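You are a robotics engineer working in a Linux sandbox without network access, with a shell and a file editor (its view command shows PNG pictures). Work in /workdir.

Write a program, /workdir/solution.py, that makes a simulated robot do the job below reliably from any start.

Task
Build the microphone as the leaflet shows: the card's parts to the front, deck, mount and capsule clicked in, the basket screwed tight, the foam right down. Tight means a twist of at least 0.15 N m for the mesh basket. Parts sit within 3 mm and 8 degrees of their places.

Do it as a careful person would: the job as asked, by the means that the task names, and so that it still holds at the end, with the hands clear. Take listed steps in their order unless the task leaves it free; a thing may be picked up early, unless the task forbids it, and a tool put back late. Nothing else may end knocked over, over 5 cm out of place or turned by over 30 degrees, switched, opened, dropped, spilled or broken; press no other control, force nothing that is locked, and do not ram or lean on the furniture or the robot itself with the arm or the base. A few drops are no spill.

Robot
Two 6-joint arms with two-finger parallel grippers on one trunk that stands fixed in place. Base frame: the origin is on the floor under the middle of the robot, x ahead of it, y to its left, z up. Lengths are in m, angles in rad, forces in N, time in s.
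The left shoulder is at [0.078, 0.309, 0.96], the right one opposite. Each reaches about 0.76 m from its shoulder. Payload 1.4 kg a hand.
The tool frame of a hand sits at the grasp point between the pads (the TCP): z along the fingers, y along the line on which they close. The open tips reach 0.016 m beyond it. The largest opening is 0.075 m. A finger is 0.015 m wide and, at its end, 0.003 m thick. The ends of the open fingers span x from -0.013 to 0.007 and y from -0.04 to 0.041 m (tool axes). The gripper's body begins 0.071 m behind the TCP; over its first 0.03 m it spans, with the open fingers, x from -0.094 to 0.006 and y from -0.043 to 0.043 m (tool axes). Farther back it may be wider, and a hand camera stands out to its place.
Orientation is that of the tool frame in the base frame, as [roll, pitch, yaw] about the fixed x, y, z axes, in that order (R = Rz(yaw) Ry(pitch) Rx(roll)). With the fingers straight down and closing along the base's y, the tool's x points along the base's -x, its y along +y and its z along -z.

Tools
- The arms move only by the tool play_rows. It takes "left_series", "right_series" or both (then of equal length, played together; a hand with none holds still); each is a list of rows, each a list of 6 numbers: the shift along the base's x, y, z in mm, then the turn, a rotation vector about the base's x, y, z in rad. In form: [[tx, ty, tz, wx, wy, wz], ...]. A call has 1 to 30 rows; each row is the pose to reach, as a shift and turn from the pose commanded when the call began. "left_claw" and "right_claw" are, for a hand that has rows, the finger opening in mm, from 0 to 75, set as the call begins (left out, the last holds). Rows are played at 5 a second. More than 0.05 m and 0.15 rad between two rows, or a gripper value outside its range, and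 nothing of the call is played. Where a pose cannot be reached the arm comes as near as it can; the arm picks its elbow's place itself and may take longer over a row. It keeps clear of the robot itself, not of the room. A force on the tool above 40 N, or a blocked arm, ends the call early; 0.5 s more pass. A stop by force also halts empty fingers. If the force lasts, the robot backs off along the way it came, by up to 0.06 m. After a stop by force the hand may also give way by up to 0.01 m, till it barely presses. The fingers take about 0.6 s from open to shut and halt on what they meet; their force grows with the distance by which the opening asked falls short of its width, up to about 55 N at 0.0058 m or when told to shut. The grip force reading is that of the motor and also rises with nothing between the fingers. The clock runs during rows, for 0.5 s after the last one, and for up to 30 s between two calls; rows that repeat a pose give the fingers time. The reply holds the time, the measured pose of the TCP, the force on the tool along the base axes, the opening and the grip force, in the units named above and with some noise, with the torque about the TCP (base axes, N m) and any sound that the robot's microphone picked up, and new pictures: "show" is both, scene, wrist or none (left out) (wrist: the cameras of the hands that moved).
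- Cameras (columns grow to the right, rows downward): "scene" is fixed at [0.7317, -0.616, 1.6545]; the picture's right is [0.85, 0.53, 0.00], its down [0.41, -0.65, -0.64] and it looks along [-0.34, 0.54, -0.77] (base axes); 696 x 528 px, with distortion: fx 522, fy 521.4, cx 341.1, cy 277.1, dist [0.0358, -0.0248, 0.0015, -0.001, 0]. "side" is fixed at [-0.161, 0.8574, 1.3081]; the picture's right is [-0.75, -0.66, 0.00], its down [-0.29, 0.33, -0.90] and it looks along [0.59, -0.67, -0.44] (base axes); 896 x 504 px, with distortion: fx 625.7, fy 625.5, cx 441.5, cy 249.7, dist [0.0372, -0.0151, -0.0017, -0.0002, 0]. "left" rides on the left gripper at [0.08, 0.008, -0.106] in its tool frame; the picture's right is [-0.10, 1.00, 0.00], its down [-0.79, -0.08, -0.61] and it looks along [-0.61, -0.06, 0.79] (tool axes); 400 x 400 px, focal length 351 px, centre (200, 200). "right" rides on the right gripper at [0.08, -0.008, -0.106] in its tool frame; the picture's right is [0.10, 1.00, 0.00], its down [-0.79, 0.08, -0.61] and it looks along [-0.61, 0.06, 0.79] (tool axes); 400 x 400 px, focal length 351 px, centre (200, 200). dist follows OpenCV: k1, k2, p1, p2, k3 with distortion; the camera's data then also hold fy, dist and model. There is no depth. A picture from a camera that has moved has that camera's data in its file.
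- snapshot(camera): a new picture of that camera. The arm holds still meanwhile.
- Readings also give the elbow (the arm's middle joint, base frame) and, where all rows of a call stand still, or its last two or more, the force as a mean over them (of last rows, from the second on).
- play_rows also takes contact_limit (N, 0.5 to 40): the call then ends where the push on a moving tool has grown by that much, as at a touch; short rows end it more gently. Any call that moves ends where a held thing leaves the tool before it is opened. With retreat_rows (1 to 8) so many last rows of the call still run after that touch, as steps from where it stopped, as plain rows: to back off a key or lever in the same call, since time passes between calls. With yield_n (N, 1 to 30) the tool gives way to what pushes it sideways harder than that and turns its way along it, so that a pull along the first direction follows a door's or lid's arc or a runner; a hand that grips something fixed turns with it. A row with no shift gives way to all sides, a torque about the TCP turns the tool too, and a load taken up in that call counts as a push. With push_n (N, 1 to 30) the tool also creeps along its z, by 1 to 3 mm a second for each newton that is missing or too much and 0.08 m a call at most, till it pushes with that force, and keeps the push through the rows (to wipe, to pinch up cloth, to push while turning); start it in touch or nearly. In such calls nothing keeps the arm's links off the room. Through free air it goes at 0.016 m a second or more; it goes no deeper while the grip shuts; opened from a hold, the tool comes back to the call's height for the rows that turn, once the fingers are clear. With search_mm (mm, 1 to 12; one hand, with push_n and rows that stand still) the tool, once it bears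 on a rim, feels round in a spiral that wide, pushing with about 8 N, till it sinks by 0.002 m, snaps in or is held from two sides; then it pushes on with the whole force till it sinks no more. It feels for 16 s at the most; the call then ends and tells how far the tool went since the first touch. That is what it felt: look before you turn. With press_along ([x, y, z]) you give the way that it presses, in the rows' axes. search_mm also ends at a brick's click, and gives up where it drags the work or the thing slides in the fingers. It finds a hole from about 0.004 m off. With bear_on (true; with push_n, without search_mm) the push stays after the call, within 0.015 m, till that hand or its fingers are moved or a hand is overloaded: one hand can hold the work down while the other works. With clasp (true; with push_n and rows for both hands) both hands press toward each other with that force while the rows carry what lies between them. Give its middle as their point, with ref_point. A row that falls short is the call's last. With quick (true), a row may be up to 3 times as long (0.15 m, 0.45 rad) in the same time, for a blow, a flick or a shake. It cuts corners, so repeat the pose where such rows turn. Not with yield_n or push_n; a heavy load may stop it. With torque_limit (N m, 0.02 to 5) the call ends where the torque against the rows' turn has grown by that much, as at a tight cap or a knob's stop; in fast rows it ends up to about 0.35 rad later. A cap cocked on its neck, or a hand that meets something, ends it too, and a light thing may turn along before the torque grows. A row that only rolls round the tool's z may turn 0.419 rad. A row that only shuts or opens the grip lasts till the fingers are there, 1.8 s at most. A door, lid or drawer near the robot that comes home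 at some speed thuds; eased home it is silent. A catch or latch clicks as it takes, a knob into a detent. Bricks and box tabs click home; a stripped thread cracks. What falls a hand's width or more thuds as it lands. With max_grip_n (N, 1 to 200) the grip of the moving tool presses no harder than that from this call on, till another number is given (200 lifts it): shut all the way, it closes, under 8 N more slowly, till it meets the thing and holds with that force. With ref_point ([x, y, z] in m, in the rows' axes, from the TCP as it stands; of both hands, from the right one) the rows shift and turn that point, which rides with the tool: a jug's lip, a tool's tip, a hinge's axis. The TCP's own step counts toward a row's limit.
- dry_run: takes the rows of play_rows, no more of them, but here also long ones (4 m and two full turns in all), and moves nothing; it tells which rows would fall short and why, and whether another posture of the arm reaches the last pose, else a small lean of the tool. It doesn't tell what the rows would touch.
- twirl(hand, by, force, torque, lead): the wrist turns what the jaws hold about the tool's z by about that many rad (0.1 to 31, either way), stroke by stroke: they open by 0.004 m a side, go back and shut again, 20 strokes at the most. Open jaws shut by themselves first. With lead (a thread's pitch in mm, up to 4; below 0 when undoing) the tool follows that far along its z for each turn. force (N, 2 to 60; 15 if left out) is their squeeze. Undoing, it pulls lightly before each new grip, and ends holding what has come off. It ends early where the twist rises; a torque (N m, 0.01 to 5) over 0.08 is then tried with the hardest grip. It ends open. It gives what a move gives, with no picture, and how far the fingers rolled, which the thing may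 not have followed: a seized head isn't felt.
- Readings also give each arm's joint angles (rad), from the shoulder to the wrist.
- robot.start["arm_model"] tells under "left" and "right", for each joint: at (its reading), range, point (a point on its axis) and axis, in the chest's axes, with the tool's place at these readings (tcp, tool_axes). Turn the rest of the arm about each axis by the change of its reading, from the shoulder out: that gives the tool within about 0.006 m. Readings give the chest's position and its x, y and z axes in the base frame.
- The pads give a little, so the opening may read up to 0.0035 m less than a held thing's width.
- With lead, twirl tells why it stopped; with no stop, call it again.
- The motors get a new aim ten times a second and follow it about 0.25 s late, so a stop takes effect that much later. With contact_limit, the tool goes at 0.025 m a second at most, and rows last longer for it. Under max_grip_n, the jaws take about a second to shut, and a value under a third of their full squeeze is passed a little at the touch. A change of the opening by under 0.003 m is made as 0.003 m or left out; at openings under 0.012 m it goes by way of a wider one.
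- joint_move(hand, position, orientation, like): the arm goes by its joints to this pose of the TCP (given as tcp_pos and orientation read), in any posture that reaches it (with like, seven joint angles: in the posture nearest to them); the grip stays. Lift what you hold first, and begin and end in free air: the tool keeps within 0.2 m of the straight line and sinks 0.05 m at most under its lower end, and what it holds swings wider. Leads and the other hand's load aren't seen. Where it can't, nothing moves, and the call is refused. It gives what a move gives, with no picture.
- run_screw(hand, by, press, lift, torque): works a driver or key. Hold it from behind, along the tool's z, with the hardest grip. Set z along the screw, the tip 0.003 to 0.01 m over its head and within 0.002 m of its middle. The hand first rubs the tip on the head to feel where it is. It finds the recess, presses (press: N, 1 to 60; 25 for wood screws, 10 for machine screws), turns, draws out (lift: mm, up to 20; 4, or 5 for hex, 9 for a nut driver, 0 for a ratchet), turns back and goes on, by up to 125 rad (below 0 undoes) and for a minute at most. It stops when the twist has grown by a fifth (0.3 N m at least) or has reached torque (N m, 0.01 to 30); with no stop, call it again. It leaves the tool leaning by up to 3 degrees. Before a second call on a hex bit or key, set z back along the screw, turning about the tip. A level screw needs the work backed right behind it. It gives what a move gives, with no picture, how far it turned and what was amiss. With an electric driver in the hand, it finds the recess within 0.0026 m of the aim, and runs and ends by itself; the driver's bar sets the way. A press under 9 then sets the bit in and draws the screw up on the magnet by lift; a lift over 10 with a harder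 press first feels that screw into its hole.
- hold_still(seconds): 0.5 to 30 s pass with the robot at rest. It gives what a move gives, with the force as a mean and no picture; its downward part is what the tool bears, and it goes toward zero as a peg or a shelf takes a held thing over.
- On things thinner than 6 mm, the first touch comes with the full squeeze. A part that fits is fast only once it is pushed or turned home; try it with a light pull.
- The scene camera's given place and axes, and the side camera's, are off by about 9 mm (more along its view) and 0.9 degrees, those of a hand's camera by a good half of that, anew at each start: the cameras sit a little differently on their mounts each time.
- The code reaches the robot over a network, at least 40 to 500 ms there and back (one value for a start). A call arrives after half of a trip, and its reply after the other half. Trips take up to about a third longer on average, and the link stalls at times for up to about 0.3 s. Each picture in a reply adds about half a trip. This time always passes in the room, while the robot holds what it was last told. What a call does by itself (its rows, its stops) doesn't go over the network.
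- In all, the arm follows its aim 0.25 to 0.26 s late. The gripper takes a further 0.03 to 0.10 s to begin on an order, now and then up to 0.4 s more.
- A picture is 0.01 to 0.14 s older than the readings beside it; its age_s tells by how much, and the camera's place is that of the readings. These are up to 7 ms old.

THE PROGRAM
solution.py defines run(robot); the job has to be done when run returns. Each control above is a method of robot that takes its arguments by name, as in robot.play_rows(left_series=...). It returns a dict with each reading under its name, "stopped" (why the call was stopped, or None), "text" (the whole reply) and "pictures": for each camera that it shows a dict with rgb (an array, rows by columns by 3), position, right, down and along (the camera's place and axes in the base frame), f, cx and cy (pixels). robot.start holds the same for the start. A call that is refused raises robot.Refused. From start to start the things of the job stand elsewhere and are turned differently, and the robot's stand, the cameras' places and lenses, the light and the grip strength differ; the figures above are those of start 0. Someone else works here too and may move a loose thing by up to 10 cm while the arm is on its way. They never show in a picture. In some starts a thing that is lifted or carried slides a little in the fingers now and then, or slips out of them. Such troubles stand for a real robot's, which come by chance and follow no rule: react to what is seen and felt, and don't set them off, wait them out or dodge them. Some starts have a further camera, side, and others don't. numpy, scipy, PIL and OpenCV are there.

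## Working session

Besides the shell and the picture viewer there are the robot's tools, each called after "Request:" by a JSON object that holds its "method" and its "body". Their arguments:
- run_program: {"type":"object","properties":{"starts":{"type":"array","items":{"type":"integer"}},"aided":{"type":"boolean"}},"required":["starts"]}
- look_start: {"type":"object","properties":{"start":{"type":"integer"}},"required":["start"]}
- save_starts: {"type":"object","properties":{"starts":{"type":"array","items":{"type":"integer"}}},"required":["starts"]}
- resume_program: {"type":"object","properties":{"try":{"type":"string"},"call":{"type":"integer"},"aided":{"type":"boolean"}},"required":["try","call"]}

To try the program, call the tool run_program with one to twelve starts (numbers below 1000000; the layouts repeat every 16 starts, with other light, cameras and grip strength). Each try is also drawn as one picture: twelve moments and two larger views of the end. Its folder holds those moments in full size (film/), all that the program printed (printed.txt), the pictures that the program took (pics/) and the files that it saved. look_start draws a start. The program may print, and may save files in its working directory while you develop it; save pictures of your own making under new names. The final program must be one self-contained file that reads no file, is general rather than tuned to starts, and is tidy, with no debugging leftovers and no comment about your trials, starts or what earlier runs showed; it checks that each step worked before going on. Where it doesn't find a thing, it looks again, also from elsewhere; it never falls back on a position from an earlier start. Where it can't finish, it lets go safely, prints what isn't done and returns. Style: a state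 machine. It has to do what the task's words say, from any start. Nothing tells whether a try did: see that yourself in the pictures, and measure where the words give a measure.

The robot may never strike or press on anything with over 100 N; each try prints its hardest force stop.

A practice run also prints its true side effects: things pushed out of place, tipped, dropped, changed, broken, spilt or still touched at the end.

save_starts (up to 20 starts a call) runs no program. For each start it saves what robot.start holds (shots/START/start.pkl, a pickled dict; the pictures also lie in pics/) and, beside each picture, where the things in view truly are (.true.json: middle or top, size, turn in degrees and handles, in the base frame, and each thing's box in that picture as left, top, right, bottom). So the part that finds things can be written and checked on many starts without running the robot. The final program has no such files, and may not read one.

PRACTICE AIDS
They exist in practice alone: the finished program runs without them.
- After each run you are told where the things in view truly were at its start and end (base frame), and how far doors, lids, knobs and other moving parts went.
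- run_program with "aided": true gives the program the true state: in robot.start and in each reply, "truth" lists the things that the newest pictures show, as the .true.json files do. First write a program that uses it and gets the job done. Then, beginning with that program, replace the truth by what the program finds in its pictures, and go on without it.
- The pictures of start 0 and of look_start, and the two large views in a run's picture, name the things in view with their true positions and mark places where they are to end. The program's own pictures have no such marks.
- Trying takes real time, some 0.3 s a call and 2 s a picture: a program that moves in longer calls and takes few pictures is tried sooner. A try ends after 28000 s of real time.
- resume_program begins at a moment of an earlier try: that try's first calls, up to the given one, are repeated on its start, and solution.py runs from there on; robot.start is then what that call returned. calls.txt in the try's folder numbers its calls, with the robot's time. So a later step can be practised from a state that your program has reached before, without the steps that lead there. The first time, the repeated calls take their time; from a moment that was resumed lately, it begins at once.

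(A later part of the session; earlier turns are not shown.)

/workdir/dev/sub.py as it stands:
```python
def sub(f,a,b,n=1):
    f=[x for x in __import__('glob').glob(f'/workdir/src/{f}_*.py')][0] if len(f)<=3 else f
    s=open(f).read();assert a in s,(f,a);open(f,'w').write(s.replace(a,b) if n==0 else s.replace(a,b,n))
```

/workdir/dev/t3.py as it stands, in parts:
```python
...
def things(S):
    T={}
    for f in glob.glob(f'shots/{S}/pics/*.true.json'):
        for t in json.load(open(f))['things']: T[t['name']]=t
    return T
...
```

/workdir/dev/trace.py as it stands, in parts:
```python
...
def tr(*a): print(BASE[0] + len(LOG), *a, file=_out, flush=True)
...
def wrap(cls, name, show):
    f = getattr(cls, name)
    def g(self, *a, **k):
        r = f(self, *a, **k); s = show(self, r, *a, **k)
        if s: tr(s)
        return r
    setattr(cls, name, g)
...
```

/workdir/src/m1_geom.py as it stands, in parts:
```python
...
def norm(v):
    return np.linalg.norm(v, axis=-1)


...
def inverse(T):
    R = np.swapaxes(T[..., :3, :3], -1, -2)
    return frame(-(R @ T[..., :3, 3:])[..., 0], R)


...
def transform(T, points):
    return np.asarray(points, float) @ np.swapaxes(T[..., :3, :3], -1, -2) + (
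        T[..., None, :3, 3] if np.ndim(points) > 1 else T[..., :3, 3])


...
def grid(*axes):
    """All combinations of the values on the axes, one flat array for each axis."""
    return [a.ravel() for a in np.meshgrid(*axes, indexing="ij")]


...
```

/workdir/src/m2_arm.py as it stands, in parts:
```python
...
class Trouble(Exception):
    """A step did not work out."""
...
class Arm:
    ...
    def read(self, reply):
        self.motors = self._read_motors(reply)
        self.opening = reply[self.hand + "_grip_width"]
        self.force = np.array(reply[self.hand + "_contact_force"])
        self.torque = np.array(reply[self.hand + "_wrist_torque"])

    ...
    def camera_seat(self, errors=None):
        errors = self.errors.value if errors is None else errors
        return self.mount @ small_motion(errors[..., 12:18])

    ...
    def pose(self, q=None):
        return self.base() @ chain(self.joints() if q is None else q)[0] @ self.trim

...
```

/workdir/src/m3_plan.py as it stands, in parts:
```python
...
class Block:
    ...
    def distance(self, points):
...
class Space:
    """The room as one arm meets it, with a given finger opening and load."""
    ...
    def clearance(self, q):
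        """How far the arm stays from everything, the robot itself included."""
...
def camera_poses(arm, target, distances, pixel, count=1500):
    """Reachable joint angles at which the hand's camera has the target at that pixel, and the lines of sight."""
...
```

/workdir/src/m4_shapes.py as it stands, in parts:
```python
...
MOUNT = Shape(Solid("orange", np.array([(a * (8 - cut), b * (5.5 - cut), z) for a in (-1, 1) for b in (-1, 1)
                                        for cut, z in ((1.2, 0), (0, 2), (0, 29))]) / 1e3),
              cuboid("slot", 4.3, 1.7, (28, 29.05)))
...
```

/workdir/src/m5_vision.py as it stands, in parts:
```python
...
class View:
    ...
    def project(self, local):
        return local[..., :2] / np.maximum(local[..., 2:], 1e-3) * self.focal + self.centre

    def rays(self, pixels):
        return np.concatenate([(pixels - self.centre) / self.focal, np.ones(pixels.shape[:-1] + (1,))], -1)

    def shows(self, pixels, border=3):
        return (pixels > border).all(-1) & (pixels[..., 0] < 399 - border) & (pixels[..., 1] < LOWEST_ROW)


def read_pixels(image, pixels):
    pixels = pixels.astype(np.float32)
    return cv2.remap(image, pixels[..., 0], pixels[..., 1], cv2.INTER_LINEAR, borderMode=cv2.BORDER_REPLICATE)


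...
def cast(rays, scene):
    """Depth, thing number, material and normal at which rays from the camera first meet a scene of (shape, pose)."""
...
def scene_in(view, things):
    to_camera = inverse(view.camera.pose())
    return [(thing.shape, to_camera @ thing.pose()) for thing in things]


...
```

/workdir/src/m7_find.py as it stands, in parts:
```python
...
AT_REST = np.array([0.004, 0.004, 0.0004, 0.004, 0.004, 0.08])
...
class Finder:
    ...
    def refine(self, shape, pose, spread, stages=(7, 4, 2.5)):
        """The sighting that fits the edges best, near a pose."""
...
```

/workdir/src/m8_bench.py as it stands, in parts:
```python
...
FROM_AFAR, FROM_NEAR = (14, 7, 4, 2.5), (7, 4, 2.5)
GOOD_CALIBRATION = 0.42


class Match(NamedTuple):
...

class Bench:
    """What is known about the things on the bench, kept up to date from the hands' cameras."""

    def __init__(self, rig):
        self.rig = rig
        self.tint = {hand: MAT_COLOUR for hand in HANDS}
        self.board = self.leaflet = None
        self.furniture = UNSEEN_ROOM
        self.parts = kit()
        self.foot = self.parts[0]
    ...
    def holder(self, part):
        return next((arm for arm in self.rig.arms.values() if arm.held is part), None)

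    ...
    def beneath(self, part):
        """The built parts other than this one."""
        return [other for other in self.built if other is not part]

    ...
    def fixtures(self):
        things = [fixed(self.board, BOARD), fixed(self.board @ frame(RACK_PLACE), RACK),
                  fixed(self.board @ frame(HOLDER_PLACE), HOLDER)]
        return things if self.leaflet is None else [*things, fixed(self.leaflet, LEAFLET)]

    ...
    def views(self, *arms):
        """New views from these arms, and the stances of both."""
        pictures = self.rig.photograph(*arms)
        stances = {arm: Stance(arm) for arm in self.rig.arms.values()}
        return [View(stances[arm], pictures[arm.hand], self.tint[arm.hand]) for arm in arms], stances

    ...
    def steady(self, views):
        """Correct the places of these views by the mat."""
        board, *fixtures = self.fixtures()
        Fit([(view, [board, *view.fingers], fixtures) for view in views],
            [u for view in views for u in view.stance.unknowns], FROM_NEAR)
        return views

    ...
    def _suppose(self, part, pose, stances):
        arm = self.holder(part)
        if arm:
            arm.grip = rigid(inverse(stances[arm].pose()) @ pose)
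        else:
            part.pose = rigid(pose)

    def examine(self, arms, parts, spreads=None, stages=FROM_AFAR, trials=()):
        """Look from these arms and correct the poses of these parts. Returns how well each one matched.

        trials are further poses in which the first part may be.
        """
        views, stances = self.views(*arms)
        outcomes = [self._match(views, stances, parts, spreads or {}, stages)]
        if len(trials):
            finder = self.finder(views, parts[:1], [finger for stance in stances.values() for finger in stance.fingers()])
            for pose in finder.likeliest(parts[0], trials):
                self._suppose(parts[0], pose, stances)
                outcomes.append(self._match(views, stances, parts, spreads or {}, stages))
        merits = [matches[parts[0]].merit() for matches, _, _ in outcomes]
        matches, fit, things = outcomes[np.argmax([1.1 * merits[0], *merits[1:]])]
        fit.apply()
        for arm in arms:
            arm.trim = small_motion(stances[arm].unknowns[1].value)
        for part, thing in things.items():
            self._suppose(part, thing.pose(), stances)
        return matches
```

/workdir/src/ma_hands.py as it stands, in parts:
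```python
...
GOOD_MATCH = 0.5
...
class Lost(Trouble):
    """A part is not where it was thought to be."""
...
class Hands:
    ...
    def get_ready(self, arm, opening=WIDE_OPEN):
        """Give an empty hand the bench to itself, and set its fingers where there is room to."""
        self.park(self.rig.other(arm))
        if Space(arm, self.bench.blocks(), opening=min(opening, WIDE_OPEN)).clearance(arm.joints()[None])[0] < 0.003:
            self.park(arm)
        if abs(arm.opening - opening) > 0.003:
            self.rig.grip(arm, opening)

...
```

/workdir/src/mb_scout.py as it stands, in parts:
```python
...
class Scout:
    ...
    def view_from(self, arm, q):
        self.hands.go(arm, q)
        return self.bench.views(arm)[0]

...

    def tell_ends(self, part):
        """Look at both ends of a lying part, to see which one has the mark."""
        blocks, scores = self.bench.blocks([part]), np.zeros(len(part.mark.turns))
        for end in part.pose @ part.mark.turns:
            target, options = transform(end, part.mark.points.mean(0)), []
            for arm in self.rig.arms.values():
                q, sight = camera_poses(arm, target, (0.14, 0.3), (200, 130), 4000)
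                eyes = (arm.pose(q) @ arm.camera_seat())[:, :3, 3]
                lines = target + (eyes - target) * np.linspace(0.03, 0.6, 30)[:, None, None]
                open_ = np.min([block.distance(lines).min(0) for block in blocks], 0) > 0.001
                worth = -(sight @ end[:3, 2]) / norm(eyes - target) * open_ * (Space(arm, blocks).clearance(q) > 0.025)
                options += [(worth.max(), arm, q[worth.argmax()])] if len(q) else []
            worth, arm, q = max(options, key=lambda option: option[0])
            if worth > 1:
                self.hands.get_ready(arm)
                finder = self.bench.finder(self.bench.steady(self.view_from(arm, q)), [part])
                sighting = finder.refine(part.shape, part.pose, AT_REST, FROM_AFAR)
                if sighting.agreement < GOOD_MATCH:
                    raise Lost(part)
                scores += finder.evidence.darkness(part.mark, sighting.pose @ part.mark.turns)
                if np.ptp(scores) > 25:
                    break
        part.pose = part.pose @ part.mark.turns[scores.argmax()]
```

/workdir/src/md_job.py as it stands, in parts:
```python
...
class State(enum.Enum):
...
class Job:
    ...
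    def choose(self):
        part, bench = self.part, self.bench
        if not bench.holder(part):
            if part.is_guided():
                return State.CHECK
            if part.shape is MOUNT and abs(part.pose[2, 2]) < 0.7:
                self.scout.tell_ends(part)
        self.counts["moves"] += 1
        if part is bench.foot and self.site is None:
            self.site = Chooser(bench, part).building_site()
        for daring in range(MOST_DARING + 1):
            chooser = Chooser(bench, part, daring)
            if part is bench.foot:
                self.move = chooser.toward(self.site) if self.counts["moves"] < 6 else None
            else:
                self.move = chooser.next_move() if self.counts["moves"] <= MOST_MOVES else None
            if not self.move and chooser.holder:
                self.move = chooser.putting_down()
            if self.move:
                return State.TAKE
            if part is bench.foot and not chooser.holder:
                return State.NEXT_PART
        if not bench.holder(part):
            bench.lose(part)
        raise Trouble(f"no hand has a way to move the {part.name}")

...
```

View /tmp/m.png

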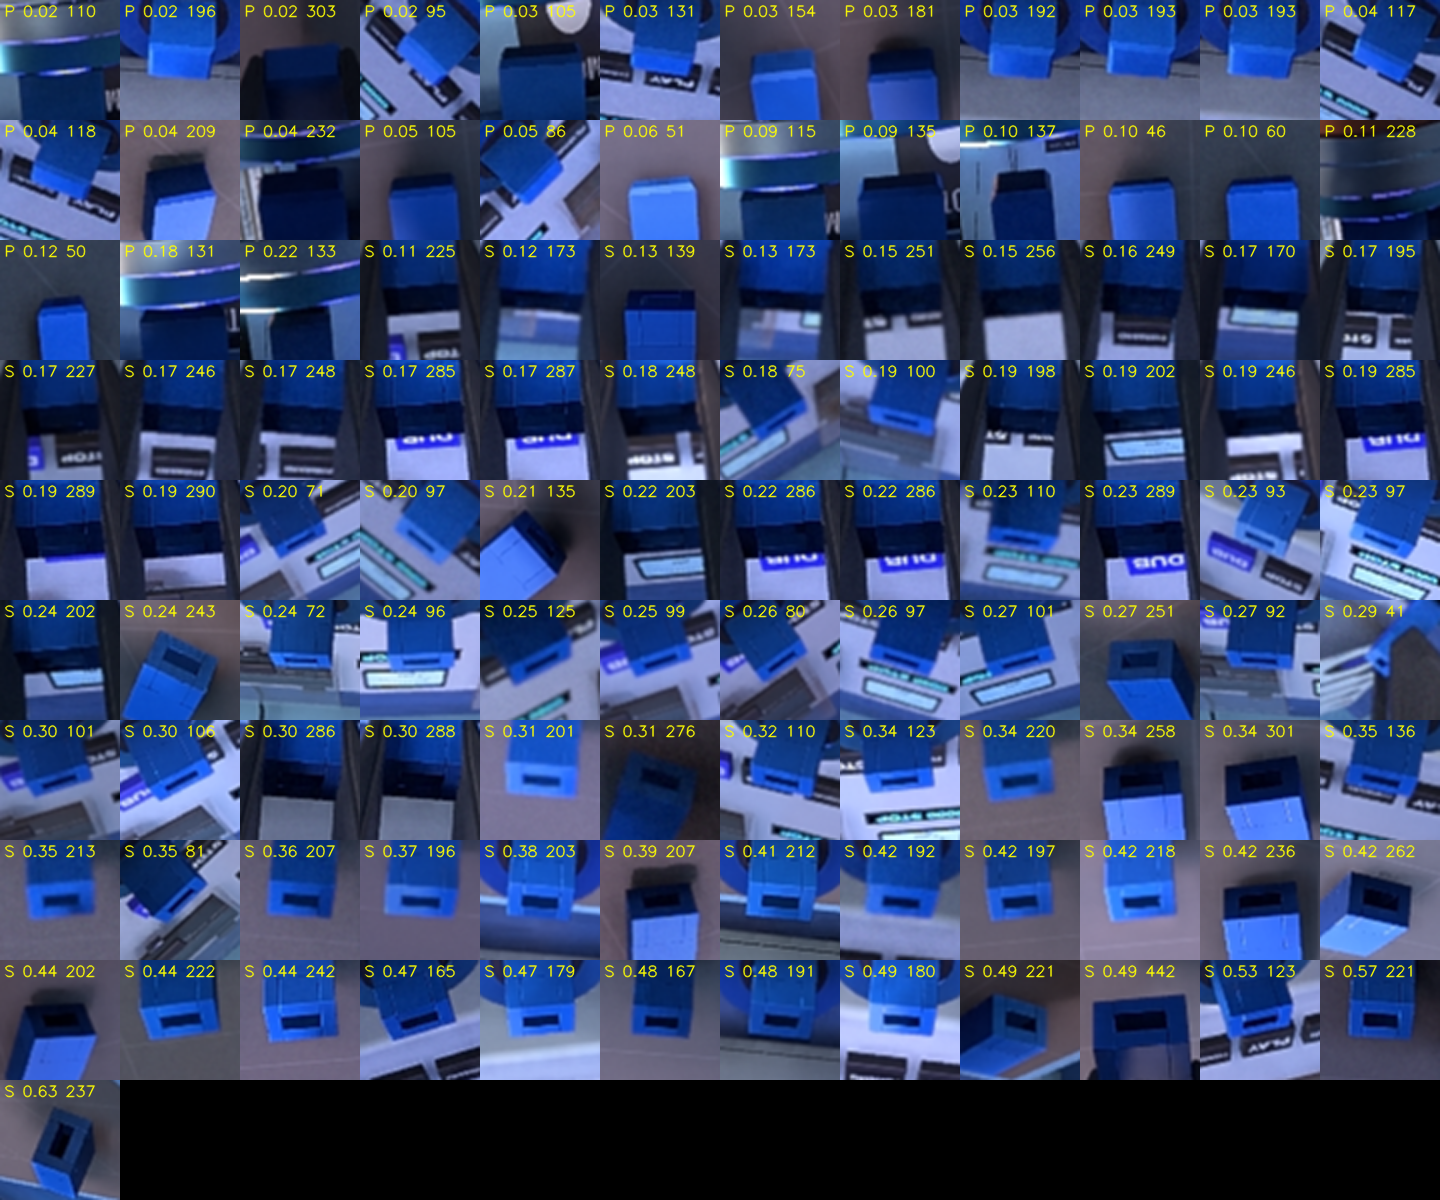

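```bash
cd /workdir && cat src/m9_choose.py; grep -n "" runs/045_start60/trace.txt | sed -n '/CHOOSE mount/,$p' | cut -c1-170 | head -70
```

```text
# ----------------------------------------------------------------------------- choosing holds

LOOKING_OPENING, SPARE_OPENING, RELEASE_OPENING = 0.018, 0.007, 0.008
STANDOFF, LIFT, HOVER = 0.05, 0.04, 0.012
STROKE_STEP, STROKE_OPENING, TAMPING_OPENING = 0.1, 0.014, 0.008
MOST_GIVE = 0.115


def backed_off(tools, distance):
    """Tool poses drawn away from a part, half upward and half backward."""
    return shifted(tools, unit(Z - tools[..., :3, 2]) * distance)


def lean(tools):
    """How far the fingers point away from straight down."""
    return np.arccos(np.clip(-tools[..., 2, 2], -1, 1))


class Transfer(NamedTuple):
    """An arm, a hold on a part, and where the part goes with it: to a goal on the mat, or else home.

    The hold is given for the part after one of its turns. With through it can press the part right in.
    """
    cost: float
    arm: Arm
    hold: np.ndarray
    width: float
    goal: np.ndarray = None
    turn: np.ndarray = np.eye(4)
    through: bool = False


def cheapest(moves):
    return min((move for move in moves if np.isfinite(move.cost)), key=lambda move: move.cost, default=None)


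class Chooser:
    """Finds the arm and the hold for a part's next move; a part in a hand keeps both.

    With daring it uses up so many of the safety margins round the things and at the ends of the joints' ranges.
    """

    def __init__(self, bench, part, daring=0):
        self.bench, self.part, self.blocks = bench, part, bench.blocks([part])
        self.bystanders = bench.bystanders(part)
        self.holder = bench.holder(part)
        self.arms, self.holds = list(bench.rig.arms.values()), part.holds
        self.least_gap = (-0.003 if self.holder else 0.0008) - 0.0025 * daring
        self.least_room = (0.02 if self.holder else 0.08) / (1 + daring)
        if self.holder:
            self.arms = [self.holder]
            self.holds = Holds(inverse(self.holder.grip)[None], np.array([self.holder.opening]), np.zeros(1))

    def _rate(self, arm, stages, wanted):
        """What it costs to pass through the stages, each a table of tool poses by hold with the fingers' play."""
        solved = [arm.solve(tools) for tools, _ in stages]
        room = np.min([room for _, room in solved], 0)
        failures = self.bench.failures_near(arm, stages[0][0])
        usable = wanted & (room > self.least_room) & (failures < 3)
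        gap, berth = np.full((2, *room.shape), 0.02)
        for (q, _), (_, play) in zip(solved, stages):
            for width in np.unique(self.holds.widths):
                rows = usable & (self.holds.widths == width)
                if rows.any():
                    space = Space(arm, self.blocks, opening=min(width + play, WIDE_OPEN))
                    gap[rows] = np.minimum(gap[rows], space.clearance(q[rows]))
                    rows &= gap > self.least_gap
                    berth[rows] = np.minimum(berth[rows], space.gap(q[rows], self.bystanders))
            usable &= gap > self.least_gap
        cramp = 0.002 / (np.maximum(gap, 0) + 0.002) - 2000 * np.minimum(gap, 0) + 0.01 / np.maximum(berth, 0.001)
        return np.where(usable, 0.12 / np.maximum(room, 0.02) + cramp + 4 * failures, np.inf)

    def _give(self, arm, tools, force):
        """How far the arm gives under a force along the part's axis, as a share of what the robot puts up with."""
        if not force:
            return np.zeros(tools.shape[:-2])
        return force * compliance(arm.solve(tools)[0], inverse(self.holds.poses)[:, :3, 3]) / MOST_GIVE

    def resting(self, arm, poses, wanted=True):
        """Costs of taking the part up from these poses, or of putting it down there, by pose and hold."""
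        tools = poses[:, None] @ self.holds.poses
        stages = [(tools, SPARE_OPENING), (backed_off(tools, 0.012), SPARE_OPENING),
                  (backed_off(tools, 0.028), SPARE_OPENING), (backed_off(tools, STANDOFF), LOOKING_OPENING),
                  (shifted(tools, Z * LIFT), 0)]
        give = self._give(arm, tools, 1.15 * self.part.weight)
        return self._rate(arm, stages, wanted & (give < 1)) + self.holds.penalties + 0.5 * (1 + tools[..., 2, 2]) + 2 * give ** 2

    def taking(self, arm):
        return np.zeros(1) if self.holder else self.resting(arm, self.part.pose[None])[0]

    def homing(self, arm, turns, wanted=True):
        """Costs of bringing the part to its home, by turn and hold, and which of them can press it right in."""
        part = self.part
        tools = (part.home() @ turns)[:, None] @ self.holds.poses
        upright = wanted & ((turns[:, None] @ self.holds.poses)[..., 2, 3] > part.shape.centre[2] - 0.014)
        give, costs = self._give(arm, tools, part.click), []
        for rise, allowed in ((0, upright & (lean(tools) < (0.55 if part.click else 0.75))), (part.engaged, upright)):
            low = shifted(tools, Z * rise)
            stages = [(low, 0), (low, RELEASE_OPENING), (backed_off(low, 0.04), RELEASE_OPENING),
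                      (shifted(tools, Z * (part.mouths[0] + HOVER)), 0)]
            costs.append(self._rate(arm, stages, allowed) + 1.5 * np.minimum(lean(tools), 0.8) ** 2)
        through = np.isfinite(costs[0])
        return np.where(through, costs[0] + 1.5 * give ** 2, costs[1] + 5), through

    def straight_home(self, turns=None):
        turns, moves = self.part.turns if turns is None else turns, []
        for arm in self.arms:
            taking = self.taking(arm)
            costs, through = self.homing(arm, turns, np.isfinite(taking))
            turn, hold = np.unravel_index((costs + taking).argmin(), costs.shape)
            moves.append(Transfer(costs[turn, hold] + taking[hold], arm, turns[turn] @ self.holds.poses[hold],
                                  self.holds.widths[hold], None, turns[turn], through[turn, hold]))
        return cheapest(moves)

    def to_one_of(self, poses, costs):
        """The cheapest way to put the part down in one of these poses, which have costs of their own."""
        moves = []
        for arm in self.arms if len(poses) else ():
            taking = self.taking(arm)
            total = self.resting(arm, poses, np.isfinite(taking) & np.isfinite(costs)[:, None]) + taking + costs[:, None]
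            goal, hold = np.unravel_index(total.argmin(), total.shape)
            moves.append(Transfer(total[goal, hold], arm, self.holds.poses[hold], self.holds.widths[hold], poses[goal]))
        return cheapest(moves)

    def room_at(self, poses):
        """How far the part would stay from the things round it, in each of these poses on the mat."""
        raised = np.maximum(transform(poses, self.part.skin), [-1, -1, MAT + 0.004])
        return np.min([block.distance(raised).min(-1) for block in self.blocks if block.top() > MAT + 0.003], 0)

    def spots(self):
        """The part's ways of lying, each at a few places on the mat that are well apart and have room for it."""
        x, y = grid(np.linspace(-0.06, 0.06, 5), np.linspace(-0.24, 0.24, 25))
        places = frame(transform(self.bench.board, np.c_[x, y, 0 * x]))
        chosen = []
        for attitude in attitudes(self.part, self.part.rests):
            options = places @ attitude
            corners = transform(inverse(self.bench.board) @ options, self.part.skin)
            merit = np.minimum(self.room_at(options), 0.04) - 0.1 * norm(places[:, :2, 3] - (0.35, 0))
            merit[(self.room_at(options) < 0.012) | (np.abs(corners[..., :2]) > MAT_HALF).any((1, 2))] = -np.inf
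            for _ in range(8):
                if np.isfinite(merit.max()):
                    chosen.append(options[merit.argmax()])
                    merit[norm(options[:, :3, 3] - chosen[-1][:3, 3]) < 0.05] = -np.inf
        return np.reshape(chosen, (-1, 4, 4))

    def by_way_of_the_mat(self):
        """A move to a pose on the mat from which the part can go straight home, or else to a roomier one."""
        part, poses = self.part, self.spots()
        if not part.round:
            poses = (poses[:, None] @ part.turns).reshape(-1, 4, 4)
        onward = 30 + 10 * norm(poses[:, :2, 3] - (0.35, 0))
        for arm in self.arms if len(poses) else ():
            homing = self.homing(arm, part.turns)[0].min(0)
            onward = np.minimum(onward, (self.resting(arm, poses, np.isfinite(homing)) + homing).min(1))
        return self.to_one_of(poses, onward + 2.0 * (poses[:, 2, 2] > 0.9) * (part.shape is MOUNT))

    def putting_down(self):
        """A move of the held part to a near place on the mat."""
        poses = (self.spots()[:, None] @ self.part.turns).reshape(-1, 4, 4)
        return self.to_one_of(poses, 5 * norm(poses[:, :3, 3] - self.holder.pose()[:3, 3]))

    def next_move(self):
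        return self.straight_home() or self.by_way_of_the_mat()

    def tamping(self):
        """The arm and the tool pose that have the fingertips' front edges on the middle of the part's top."""
        part, options = self.part, []
        azimuth, tilt = grid(ALL_ROUND if part.round else ACROSS_WIDTH, np.radians(np.arange(15, 61, 5)))
        top = part.shape.corners[:, 2].max()
        tools = part.pose @ hold_poses(azimuth, tilt, TIP_HALF * np.cos(tilt), top + TIP_HALF * np.sin(tilt))
        for arm in self.arms:
            q, room = arm.solve(shifted(tools, Z * np.array([0.03, 0, -part.rise()])[:, None, None]))
            gaps = Space(arm, self.blocks, opening=TAMPING_OPENING).clearance(q.reshape(-1, 6)).reshape(room.shape)
            costs = np.where((room.min(0) > 0.05) & (gaps.min(0) > 0.001), tilt + 0.05 / room.min(0), np.inf)
            options.append((costs.min(), arm, tools[costs.argmin()]))
        cost, arm, tool = min(options, key=lambda option: option[0])
        if np.isinf(cost):
            raise Trouble(f"no hand can push the {part.name}")
        return arm, tool

    def screwing_stroke(self):
        """The arm and the tool poses, relative to the part's place, for the longest clockwise stroke round it."""
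        place, best = self.part.pose[:3, 3], (0.5, None, None)
        for arm, tilt in itertools.product(self.arms, np.radians(np.arange(15, 46, 5))):
            azimuths = heading(place - SHOULDER[arm.hand]) + np.arange(12, -13, -1) * STROKE_STEP
            tilts = np.full(len(azimuths), tilt)
            holds = hold_poses(azimuths, tilts, 0.013 * np.tan(tilts - 0.2), 0.027)
            q, room = arm.solve(shifted(holds, place))
            gaps = Space(arm, self.blocks, opening=self.holds.widths[0] + STROKE_OPENING).clearance(q)
            calm = np.abs(np.gradient(q[:, 1:4], axis=0)).max(1) < 0.65 * STROKE_STEP
            runs = itertools.groupby(range(len(q)), (calm & (room > 0.18) & (gaps > 0.01)).__getitem__)
            run = max((list(run) for usable, run in runs if usable), key=len, default=[])
            if len(run) > 3:
                best = max(best, (len(run) * STROKE_STEP - 1.3 * tilt + 1.2, arm, holds[run]), key=lambda option: option[0])
        return best[1:]

    def _awkwardness(self, poses):
        """How badly the foot would stand in these poses, for the arms' reach and for room."""
        far = norm(poses[..., None, :2, 3] - np.array([SHOULDER[hand][:2] for hand in HANDS]))
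        return 25 * far.max(-1) + 10 * far.min(-1) + 25 * np.maximum(0.03 - self.room_at(poses), 0)

    def _rehearse(self, foot_pose):
        """How many parts would have no way home, with the foot in this pose."""
        parts, stuck = self.bench.parts, 0
        poses = [part.pose for part in parts]
        self.part.pose = foot_pose
        for part in parts[1:]:
            move = Chooser(self.bench, part).next_move()
            stuck += 1 if move is None else 0.3 * (move.cost > 30)
            part.pose = part.home()
        for part, pose in zip(parts, poses):
            part.pose = pose
        return stuck

    def building_site(self):
        """The pose of the foot at which the arms work best: near them, and turned to suit the way the card lies."""
        yaw = -np.pi / 2 if self.bench.parts[1].pose[2, 2] > 0.9 else np.pi / 2
        x, y = grid(np.linspace(-0.035, 0.035, 6), np.linspace(-0.1, 0.1, 15))
        poses = self.bench.board @ frame(np.c_[x, y, 0 * x], about(Z, yaw))
        poses = poses[self.room_at(poses) > 0.009]
        poses = np.vstack([poses, frame(self.part.pose[None, :3, 3], self.bench.board[:3, :3] @ about(Z, yaw))])
        tried = []
        for pose in distinct(poses[np.argsort(self._awkwardness(poses))], self.part.turns, ORIGIN, 0.025, 1, 5):
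            tried.append((self._rehearse(pose), pose))
            if not tried[-1][0]:
                break
        return min(tried, key=lambda option: option[0])[1]

    def toward(self, site):
        """A move of the foot that brings it nearer to a pose; None if it is near enough or no move helps."""
        def remoteness(poses):
            return 40 * norm(poses[..., :2, 3] - site[:2, 3]) + 4 * np.abs(heading((inverse(site) @ poses)[..., :2, 0]))

        x, y, yaw = grid((-0.02, 0, 0.02), (-0.03, 0, 0.03), np.radians(np.arange(-120, 121, 15)))
        poses = nudged(site, np.c_[x, y, 0 * x, 0 * x, 0 * x, yaw])
        gains = remoteness(self.part.pose) - remoteness(poses)
        roomy = (self.room_at(poses) > 0.009) | ((x == 0) & (y == 0))
        on_board = (np.abs(transform(inverse(self.bench.board), poses[:, :3, 3])[:, 0]) < 0.045) | ((x == 0) & (y == 0))
        return self.to_one_of(poses, np.where((gains > 0.8) & roomy & on_board, -gains, np.inf))
98:293 CHOOSE mount t719
99:297   marks [-46.9   0. ]
100:297   move left cost8.3 w16 lean60 through=False goal=None
101:297 TAKE mount t739
102:300   ex  mount 96/88/57 d[ 0.2  0.4  0.   0.  -0.   0.2] 
103:308   taken w14.8/16.0 dev[-0.  -0.1 -0.1]
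104:309 INSERT mount t761
105:313   ex  mount 98/76/82 79/79/292 0/0/0 95/81/179 91/85/432 d[ 0.3 -0.2  0.6  0.7 -1.2  0.3] off[-2.7 -0.8 22.8][-2.1 -0.5 -0.7] TRUE xy[ 0. -3.] z155 yaw-180 tilt17
106:321   ex  mount 99/77/81 78/78/299 0/0/0 94/83/195 93/84/421 d[ 0.1  0.  -0.1  0.1  0.6  0.1] off[-0.5 -0.1 15.8][-0.3 -0.1 -0.1] TRUE xy[ 0. -1.] z148 yaw-179 tilt18
107:322     sink 6 h7.6
108:323     lower 5 h3.7
109:324     press 3 h3.3
110:327 CHECK mount t808
111:332   ex T mount 82/85/57 80/85/201 0/0/0 99/83/123 81/78/213 d[ 0.3 -0.4 -4.1 -0.1 -1.7 -0.3] off[-0.1  0.2 -0.9][-1.7 -0.1 -0.4] TRUE xy[0. 0.] z132 yaw-180 tilt180
112:332 PUSH_HOME mount t826
113:335   ex  mount 74/85/65 97/90/36 0/0/0 100/80/74 90/73/254 d[-0.4 -0.   0.6 -0.2 -0.5  0.6] off[-0.2 -0.1 -0.4][-2.1  0.1 -0.2] TRUE xy[0. 0.] z132 yaw-180 tilt180
114:345   taken w15.1/16.0 dev[ 0.   0.1 -1. ]
115:345     lower 2 h-0.4
116:346     press 6 h-0.9
117:348     press 18 h-1.3
118:350     press 21 h-1.3
119:352     press 24 h-1.3
120:354     press 28 h-1.3
121:356     press 32 h-1.4
122:359 CHECK mount t884
123:362   ex T mount 82/91/61 97/93/94 0/0/0 99/88/124 87/80/238 d[ 0.2 -1.1  0.7 -0.6 -1.1 -0.2] off[-0.2 -0.7 -0.7][-3.3  0.7 -0.4] TRUE xy[0. 0.] z132 yaw-179 tilt180
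124:362 PUSH_HOME mount t889
125:365   ex  mount 76/86/63 96/94/27 0/0/0 100/84/76 93/73/252 d[-0.   0.3  0.4  0.3  0.3  0.4] off[-0.2 -0.7 -0.4][-2.9  0.4 -0.2] TRUE xy[0. 0.] z132 yaw-179 tilt180
126:372   taken w15.0/16.0 dev[0.  0.2 0.9]
127:372     lower 2 h-0.2
128:373     press 6 h-0.4
129:375     press 18 h-0.5
130:377     press 21 h-0.5
131:379     press 24 h-0.6
132:381     press 28 h-0.5
133:383     press 32 h-0.6
134:386 CHECK mount t940
135:389   ex T mount 83/91/59 94/92/104 0/0/0 99/87/127 90/80/228 d[ 0.3 -1.1  0.1  0.5 -1.2  0.8] off[-0.  -1.  -0.4][-4.2 -0.1  0.4] TRUE xy[0. 0.] z132 yaw-179 tilt180
136:389 PUSH_HOME mount t945
137:392   ex  mount 82/83/67 96/89/27 0/0/0 100/82/80 91/74/262 d[-0.3  0.1  0.3  0.3  0.7  0.2] off[-0.1 -0.9 -0.2][-3.5 -0.4  0.6] TRUE xy[0. 0.] z132 yaw-179 tilt180
138:397   taken w15.1/16.0 dev[0.  0.4 0.5]
139:397     lower 2 h-0.2
140:398     press 6 h-0.1
141:400     press 18 h-0.5
142:402     press 21 h-0.6
143:404     press 24 h-0.7
144:406     press 28 h-0.7
145:408     press 32 h-0.9
146:411 CHECK mount t994
147:414   ex T mount 78/91/58 93/92/158 0/0/0 99/88/137 90/79/220 d[-0.5 -1.  -0.1 -0.7  2.  -0.6] off[ 0.  -0.3 -1. ][-1.6  0.3  0.1] TRUE xy[1. 0.] z132 yaw-179 tilt180
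148:414 PUSH_HOME mount t1000
149:417   ex  mount 74/88/62 96/89/54 0/0/0 100/83/83 90/73/258 d[ 0.   0.1  0.4  0.  -0.2  0.3] off[-0.1 -0.4 -0.7][-1.7  0.3  0.1] TRUE xy[1. 0.] z132 yaw-179 tilt180
150:422   taken w15.1/16.0 dev[-0.  -0.2 -0. ]
151:422     lower 2 h-0.7
152:423     press 6 h-1.1
153:425     press 18 h-1.1
154:427     press 21 h-1.2
155:429     press 24 h-1.3
156:431     press 28 h-1.4
157:433     press 32 h-1.4
158:436 CHECK mount t1050
159:439   ex T mount 81/89/64 91/92/54 0/0/0 99/84/111 84/76/247 d[ 0.5  0.1  0.6  0.1 -1.7 -0.8] off[ 0.  -1.  -0.6][-3.5  0.3 -0.3] TRUE xy[1. 0.] z132 yaw-179 tilt180
160:439 PUSH_HOME mount t1055
161:439 GIVE_UP mount t1055
162:441 FINISH mount t1061
```

```bash
cd /workdir && cat > /tmp/e.py <<'EOF'
exec(open('dev/sub.py').read())
sub('m8','''GOOD_CALIBRATION = 0.42
''','''GOOD_CALIBRATION = 0.42
END_FACE = np.transpose(grid(np.linspace(-5.6, 5.6, 29), np.linspace(-3, 3, 15), [29])) / 1e3
''')
sub('m8','''class Bench:
    """What is known''','''def slot_evidence(view, things, pose):
    """Above 0 where the mount's top in this pose looks uneven, as with its slot; below 0 where it looks smooth."""
    local = inverse(view.camera.pose()) @ pose
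    points = transform(local, END_FACE)
    middle, pixels = points.mean(0), view.project(points)
    size = -local[:3, 2] @ middle * np.ptp(END_FACE, axis=0)[:2].prod() * view.focal ** 2 / middle[2] ** 3
    if size < 70 or not view.shows(pixels).all():
        return 0.0
    if np.any(cast(view.rays(pixels), scene_in(view, [*things, *view.fingers]))[0] < points[:, 2] - 0.003):
        return 0.0
    light, plane = np.log(read_pixels(view.image.mean(2), pixels[:, None]) + 0.06), np.c_[END_FACE[:, :2], np.ones(len(pixels))]
    return np.log((light - plane @ np.linalg.pinv(plane) @ light).std() / 0.085 + 0.01)


class Bench:
    """What is known''')
sub('m8','''            self._suppose(part, thing.pose(), stances)
        return matches
''','''            self._suppose(part, thing.pose(), stances)
        part = parts[0]
        if part.shape is MOUNT and not self.holder(part) and matches[part].quality > 0.7:
            if slot_evidence(views[0], [*self.fixtures(), *things.values()], part.pose) < -0.4:
                part.pose = part.pose @ part.mark.turns[1]
                raise Trouble("the mount has its slot at the other end")
        return matches
''')
s=open('src/mb_scout.py').read()
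a=s.index('    def tell_ends')
s=s[:a]+'''    def tell_ends(self, part):
        """Look at the ends of the lying mount, to see which one has the slot."""
        blocks, scores = self.bench.blocks([part]), np.zeros(2)
        for end in part.pose @ part.mark.turns[::-1]:
            target, options = transform(end, END_FACE.mean(0)), []
            for arm in self.rig.arms.values():
                q, sight = camera_poses(arm, target, (0.14, 0.3), (200, 130), 4000)
                eyes = (arm.pose(q) @ arm.camera_seat())[:, :3, 3]
                lines = target + (eyes - target) * np.linspace(0.03, 0.6, 30)[:, None, None]
                open_ = np.min([block.distance(lines).min(0) for block in blocks], 0) > 0.001
                worth = -(sight @ end[:3, 2]) / norm(eyes - target) ** 2 * open_ * (Space(arm, blocks).clearance(q) > 0.025)
                options += [(worth.max(), arm, q[worth.argmax()])] if len(q) else []
            worth, arm, q = max(options, key=lambda option: option[0])
            if worth > 7:
                self.hands.get_ready(arm)
                finder = self.bench.finder(self.bench.steady(self.view_from(arm, q)), [part])
                sighting = finder.refine(part.shape, part.pose, AT_REST, FROM_AFAR)
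                if sighting.agreement < GOOD_MATCH:
                    raise Lost(part)
                scores += [slot_evidence(finder.views[0], finder.things, pose) for pose in sighting.pose @ part.mark.turns]
                if scores.min() < -0.4:
                    break
        part.pose = part.pose @ part.mark.turns[scores.argmax()]
'''
open('src/mb_scout.py','w').write(s)
sub('md','''                return State.CHECK
            if part.shape is MOUNT and abs(part.pose[2, 2]) < 0.7:
                self.scout.tell_ends(part)
''','''                return State.CHECK
            if part.shape is MOUNT and abs(part.pose[2, 2]) < 0.7:
                self.scout.tell_ends(part)
        bench.built = [bench.foot, *bench.beneath(part)[part is not bench.foot:]]
''')
EOF
python3 /tmp/e.py; cat dev/trace.py | sed -n 1,140p
```

```text
import pickle, time, traceback, sys
np.set_printoptions(precision=1, suppress=True, linewidth=190)
EX = []; LOG = []; BASE = [0]; TRUE = {}; JOB = [None]; DRAW = [True]
_out = open('trace.txt', 'w')
class Stop(Exception): pass
def tr(*a): print(BASE[0] + len(LOG), *a, file=_out, flush=True)
NAMES={'foot':'microphone foot','card':'circuit card','tube':'body tube','deck':'capsule deck','mount':'capsule mount','capsule':'microphone capsule','basket':'mesh basket','foam':'foam hood'}
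def truth(r):
    t = r.get('truth') or []
    t = t['things'] if isinstance(t, dict) else t
    return {x['name']: x for x in t}
_call = Rig.call
def _logged(self, control, **arguments):
    r = _call(self, control, **arguments)
    LOG.append(dict(name=control, args=arguments, reply=r))
    if r['stopped']: tr('STOP', r['stopped'])
    if 'out of reach' in r['text']: tr('OUT', r['text'][r['text'].find('out of reach'):][:160].split('\n')[0])
    if r.get('heard'): tr('HEARD', r['heard'])
    for n, t in truth(r).items():
        if n in TRUE and norm(np.array(t['centre']) - TRUE[n]['centre']) > .002 and not (JOB[0] and JOB[0].to_do and NAMES[JOB[0].part.name] == n and (JOB[0].bench.holder(JOB[0].part) or JOB[0].part.is_guided())):
            tr('MOVED', n, (np.array(t['centre']) - TRUE[n]['centre']) * 1e3)
        TRUE[n] = t
    return r
Rig.call = _logged
def true_rel(rig, part):
    T = truth(rig.reply); n = NAMES[part.name]
    if n not in T or NAMES['foot'] not in TRUE: return ''
    a, b = T[n], TRUE[NAMES['foot']]
    return f"TRUE xy{(np.array(a['centre']) - b['centre'])[:2] * 1e3} z{a['foot_top_z'][0] * 1e3 - 769:.0f} yaw{wrapped(a['yaw'] - b['yaw'], 360):.0f} tilt{a['tilt']:.0f}"
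_Fit = Fit.__init__; LAST = [None]
def _fit(self, sights, *a): self.sights = sights; _Fit(self, sights, *a)
_apply = Fit.apply
def _applied(self): _apply(self); LAST[0] = self, self.sights
Fit.apply = _applied
Fit.__init__ = _fit
def draw_last(name):
    fit, sights = LAST[0]; ims = []
    for view, _, _ in sights:
        im = cv2.resize((255 * (view.rgb[..., ::-1] / 255.) ** .7).astype(np.uint8), None, fx=2, fy=2, interpolation=cv2.INTER_CUBIC)
        for t in fit.traces:
            if t.view is view:
                loc = transform(inverse(view.camera.pose()) @ t.thing.pose(), t.points); ok = t.support(loc, 1.).max(1) > .12
                for p, o in zip(view.project(loc), ok): cv2.circle(im, tuple(np.round(((p + .5) * 2 - .5) * 4).astype(int).tolist()), 3, (0, 255, 0) if o else (255, 0, 255), -1, cv2.LINE_AA, 2)
        ims.append(cv2.rotate(im[:640], cv2.ROTATE_180))
    cv2.imwrite(name, np.hstack(ims), [1, 90])
_examine = Bench.examine
def _drawn(self, arms, parts, spreads=None, stages=FROM_AFAR, trials=()):
    p = parts[0]; arm = self.holder(p); before = arm.grip if arm else p.pose
    r = _examine(self, arms, parts, spreads, stages, trials)
    if DRAW[0]: draw_last(f'ex{BASE[0] + len(LOG):04d}.jpg')
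    SH = {id(q.shape): q.name for q in self.parts}; SH.update({id(FINGERS[1]): 'f+', id(FINGERS[-1]): 'f-', id(BOARD): 'BOARD', id(RACK): 'RACK', id(HOLDER): 'HOLDER', id(LEAFLET): 'LEAFLET'})
    EX.append(dict(call=BASE[0] + len(LOG), part=p.name, held=bool(arm), q={k.name: tuple(v) for k, v in r.items()}, true=truth(self.rig.reply), views=[dict(hand=v.stance.arm.hand, camera=v.camera.pose(), tint=self.tint[v.stance.arm.hand],
        matched=[(SH[id(t.shape)], t.pose()) for t in m], hiding=[(SH[id(t.shape)], t.pose()) for t in h]) for v, m, h in LAST[0][1]]))
    d = difference(arm.grip if arm else p.pose, before) * [1e3, 1e3, 1e3, 57.3, 57.3, 57.3]; s = ''
    if p.base and p.base in self.built:
        pose = arm.pose() @ arm.grip if arm else p.pose; L = inverse(p.home()) @ p.likest(pose, p.home())
        if norm(L[:2, 3]) < .02: s = f'off{L[:3, 3] * 1e3}{rotation_vector(L[:3, :3]) * 57.3} ' + true_rel(self.rig, p)
    tr('  ex', 'T' * bool(len(trials)), p.name, ' '.join(f'{a * 100:.0f}/{c * 100:.0f}/{n}' for a, n, c in r.values()), f'd{d}', s)
    return r
Bench.examine = _drawn
def wrap(cls, name, show):
    f = getattr(cls, name)
    def g(self, *a, **k):
        r = f(self, *a, **k); s = show(self, r, *a, **k)
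        if s: tr(s)
        return r
    setattr(cls, name, g)
def _found(self, r, part, *a):
    t = TRUE.get(NAMES[part.name]); c = transform(r.pose, part.shape.centre)
    return f'  find {part.name} agr{r.agreement:.2f} odds{r.odds / max(r.size, 1):.2f} n{r.size:.0f} at{c * 1e3} up{r.pose[:3, 2] * 10}' + (f" err{(c - t['centre']) * 1e3}" if t else '')
wrap(Finder, 'find', _found)
wrap(Finder, 'find_leaflet', lambda s, r, b: f'  leaflet {r.agreement:.2f} {r.pose[:3, 3] * 1e3}')
wrap(Evidence, 'darkness', lambda s, r, m, p: f'  marks {r}' if len(r) == 2 else '')
wrap(Bench, 'calibrate', lambda s, r, v: f'  calibrate {r[1]:.2f} {s.board[:3, 3] * 1e3}')
wrap(Fitter, 'press', lambda s, r, arm, f: f'    press {f:.0f} h{s.height(arm) * 1e3 if arm.held else 0:.1f}')
wrap(Fitter, 'sink', lambda s, r, arm, f: f'    sink {f * 1e3:.0f} h{s.height(arm) * 1e3:.1f}')
wrap(Fitter, 'lower', lambda s, r, arm, f: f'    lower {f * 1e3:.0f} h{s.height(arm) * 1e3:.1f}')
SEEN = [3]
def _stroked(s, r, arm, length):
    tw = s.shortfalls[SEEN[0]:]; SEEN[0] = len(s.shortfalls); T = truth(s.rig.reply); d = T.get('capsule deck')
    return f'    stroke {s.turned:.1f} {r} ' + ' '.join(f'{t * 1e3:.0f}' for t in tw) + (f" deck{wrapped(d['yaw'] - TRUE['microphone foot']['yaw'], 180):.0f}" if d else '')
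wrap(Screwer, 'stroke', _stroked)
wrap(Hands, 'take', lambda s, r, part, m: f'  taken w{m.arm.opening * 1e3:.1f}/{m.width * 1e3:.1f} dev{difference(inverse(m.arm.grip), m.hold)[:3] * 1e3}')
wrap(Job, 'after', lambda s, r, st, t: f'TROUBLE {t}')
def _chosen(s, r):
    m = s.move
    if r is State.TAKE: return f'  move {m.arm.hand} cost{m.cost:.1f} w{m.width * 1e3:.0f} lean{np.degrees(lean(m.hold)):.0f} through={m.through} goal={None if m.goal is None else (m.goal[:3, 3] * 1e3, m.goal[:3, 2] * 10)}'
wrap(Job, 'choose', _chosen)
def snapshot_of(job, state):
    b = job.bench; P = b.parts; ix = lambda L: [P.index(p) for p in L]
    plain = lambda o, skip: {k: v for k, v in o.__dict__.items() if k not in skip}
    return dict(calls=BASE[0] + len(LOG), state=state, tint=b.tint, board=b.board, leaflet=b.leaflet, furniture=[(x.pose, x.half, x.round) for x in b.furniture], poses=[p.pose for p in P],
                pen=[p.holds.penalties for p in P], built=ix(b.built), lost=ix(b.lost), to_do=ix(job.to_do), sounds=job.rig.sounds, job=plain(job, ('robot', 'rig', 'bench', 'hands', 'scout', 'fitter', 'screwer', 'to_do', 'move', 'arms') + STATES),
                move=job.move and tuple(job.move._replace(arm=job.move.arm.hand)), true=TRUE, failures=b.failures,
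                arms={h: dict(plain(a, ('errors', 'held')), E=a.errors.__dict__, H=P.index(a.held) if a.held else None) for h, a in job.rig.arms.items()})
STATES = tuple(s.value for s in State)
def restore(job, s):
    b = job.bench; P = b.parts; A = job.rig.arms; BASE[0] = s['calls']; TRUE.update(s['true']); b.failures = s.get('failures', [])
    b.tint, b.board, b.leaflet = s['tint'], s['board'], s['leaflet']; b.furniture = [Block(*x) for x in s['furniture']]
    b.built, b.lost, job.to_do = ([P[i] for i in s[k]] for k in ('built', 'lost', 'to_do')); job.rig.sounds = s['sounds']; job.__dict__.update(s['job'])
    for p, T, pen in zip(P, s['poses'], s['pen']):
        p.pose = T
        if len(pen) == len(p.holds.penalties): p.holds.penalties[:] = pen
    job.move = s['move'] and Transfer(*s['move'])._replace(arm=A[s['move'][1]])
    for h, a in A.items():
        d = dict(s['arms'][h]); a.errors.__dict__.update(d.pop('E')); k = d.pop('H'); a.held = None if k is None else P[k]; a.__dict__.update(d)
    return State(s['state'])
def _state(name):
    f = getattr(Job, name)
    def g(self):
        tr(name.upper(), self.part.name if self.to_do else '', f"t{self.rig.reply['clock']:.0f}")
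        if DRAW[0] and name not in ('next_part', 'survey'): pickle.dump(snapshot_of(self, name), open(f'c{BASE[0] + len(LOG):04d}_{name}.state', 'wb'))
        return f(self)
    setattr(Job, name, g)
for _n in STATES: _state(_n)
_arm_init = Arm.__init__
def _init(self, hand, reply):
    _arm_init(self, hand, reply if hand in (reply.get('pictures') or {}) else dict(reply, pictures={hand: dict(position=ORIGIN, right=X, down=Y, along=Z)}))
Arm.__init__ = _init
def run(robot):
    job = JOB[0] = Job(robot); TRUE.update(truth(robot.start))
    try:
        job.run(*([restore(job, STATE)] if STATE else []))
    except Stop:
        pass
    except Exception:
        tr(traceback.format_exc()); print('CRASH', traceback.format_exc()[-150:])
    finally:
        pickle.dump(EX, open('ex.pkl', 'wb'))
        if DRAW[0]: pickle.dump(dict(start=robot.start, log=LOG, base=BASE[0]), open('log.pkl', 'wb'))
```

```bash
cd /workdir && cat > /tmp/e.py <<'EOF'
exec(open('dev/sub.py').read())
sub('md','''        bench.built = [bench.foot, *bench.beneath(part)[part is not bench.foot:]]
''','''        if part is not bench.foot:
            bench.built = bench.beneath(part)
''')
s=open('dev/trace.py').read()
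s=s.replace("wrap(Bench, 'calibrate'","""_slot = slot_evidence
def slot_evidence(*a):
    r = _slot(*a); tr(f'  slot {r:.2f}'); return r
wrap(Bench, 'calibrate'""")
open('dev/trace.py','w').write(s)
EOF
python3 /tmp/e.py
ls runs/045_start60/*.state | tr '\n' ' '; cat dev/replay.py; cat dev/gaps.py
```

```text
runs/045_start60/c0032_choose.state runs/045_start60/c0032_locate.state runs/045_start60/c0032_take.state runs/045_start60/c0046_set_down.state runs/045_start60/c0056_choose.state runs/045_start60/c0056_take.state runs/045_start60/c0067_set_down.state runs/045_start60/c0073_recover.state runs/045_start60/c0076_locate.state runs/045_start60/c0089_choose.state runs/045_start60/c0089_take.state runs/045_start60/c0101_insert.state runs/045_start60/c0117_check.state runs/045_start60/c0122_choose.state runs/045_start60/c0122_take.state runs/045_start60/c0139_insert.state runs/045_start60/c0216_check.state runs/045_start60/c0221_choose.state runs/045_start60/c0221_take.state runs/045_start60/c0238_insert.state runs/045_start60/c0257_check.state runs/045_start60/c0262_push_home.state runs/045_start60/c0290_check.state runs/045_start60/c0293_choose.state runs/045_start60/c0297_take.state runs/045_start60/c0309_insert.state runs/045_start60/c0327_check.state runs/045_start60/c0332_push_home.state runs/045_start60/c0359_check.state runs/045_start60/c0362_push_home.state runs/045_start60/c0386_check.state runs/045_start60/c0389_push_home.state runs/045_start60/c0411_check.state runs/045_start60/c0414_push_home.state runs/045_start60/c0436_check.state runs/045_start60/c0439_give_up.state runs/045_start60/c0439_push_home.state runs/045_start60/c0441_finish.state """usage: replay.py RUN [STATEFILE]: feeds a logged run's replies to the current code (as long as its calls are the same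)."""
import glob,pickle,sys,os
for _f in sorted(glob.glob('/workdir/src/m*.py')): exec(compile(open(_f).read(),_f,'exec'))
os.makedirs('/tmp/rp',exist_ok=True);os.chdir('/tmp/rp')
exec(compile(open('/workdir/dev/trace.py').read(),'trace','exec'))
class Diverged(BaseException): pass
class Replay:
    class Refused(Exception): pass
    def __init__(s,run,state=None,strict=True):
        s.d=pickle.load(open(f'/workdir/runs/{run}/log.pkl','rb'));s.n=0 if state is None else state['calls']-s.d['base'];s.strict=strict
        s.start=s.d['log'][s.n-1]['reply'] if s.n else s.d['start']
    def __getattr__(s,name):
        def f(**k):
            if s.n>=len(s.d['log']): raise Diverged('end')
            l=s.d['log'][s.n];s.n+=1
            if l['name']!=name or set(k)!=set(l['args']) or s.strict and any(np.shape(k[x])!=np.shape(l['args'][x]) for x in k): raise Diverged(s.n+s.d['base'])
            return l['reply']
        return f
def state_of(run,name): return pickle.load(open(glob.glob(f'/workdir/runs/{run}/c{name}*.state')[0],'rb'))
def job_at(run,name,strict=True):
    s=state_of(run,name);job=JOB[0]=Job(Replay(run,s,strict));return job,restore(job,s)
def play(job,state):
    try: job.run(state)
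    except Diverged as e: print('diverged',e)
if __name__=='__main__' and len(sys.argv)>1 and sys.argv[0].endswith('replay.py'):
    if len(sys.argv)>2: play(*job_at(sys.argv[1],sys.argv[2]))
    else: JOB[0]=Job(Replay(sys.argv[1]));play(JOB[0],State.SURVEY)
    print(open('/tmp/rp/trace.txt').read())
"""usage: gaps.py RUN STATE a b [hand]: nearest modelled obstacle by call"""
exec(open('/workdir/dev/replay.py').read().split("if __name__")[0])
job,st=job_at(sys.argv[1],sys.argv[2],False)
b=job.bench;m=job.move;arm=job.rig.arms[sys.argv[5]] if len(sys.argv)>5 else m.arm;part=job.part
d=job.robot.d
np.set_printoptions(precision=1,suppress=True,linewidth=200)
if m:
    tool=part.pose@inverse(m.turn)@m.hold
    print('tool',tool[:3,3]*1e3,'z',tool[:3,2]*100,'y',tool[:3,1]*100,'part',part.middle()*1e3)
blocks=b.blocks([part]);names=['furn%d'%k for k in range(len(b.furniture))]+[p.name for p in b.standing([part]) for _ in p.hull]+['lost']*9
own=[h.moved(part.pose) for h in part.hull]
for i in range(int(sys.argv[3]),int(sys.argv[4])):
    l=d['log'][i-d['base']];arm.read(l['reply'])
    q=arm.joints();P=arm.pose()
    sp=Space(arm,blocks);c,rad=placed_balls(arm,q,sp.balls)
    g=min((float((bl.distance(c)-rad).min()),k,int((bl.distance(c)-rad).argmin())) for k,bl in enumerate(blocks))
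    print(i+1,l['name'][:5],P[:3,3]*1e3,arm.force,round(arm.opening*1e3),f'gap{g[0]*1e3:.1f} {names[g[1]]}',(sp.balls[g[2]]*1e3 if g[2]<len(sp.balls) else ('link',g[2]-len(sp.balls))),f'own{min((o.distance(c)-rad).min() for o in own)*1e3:.1f}')
```

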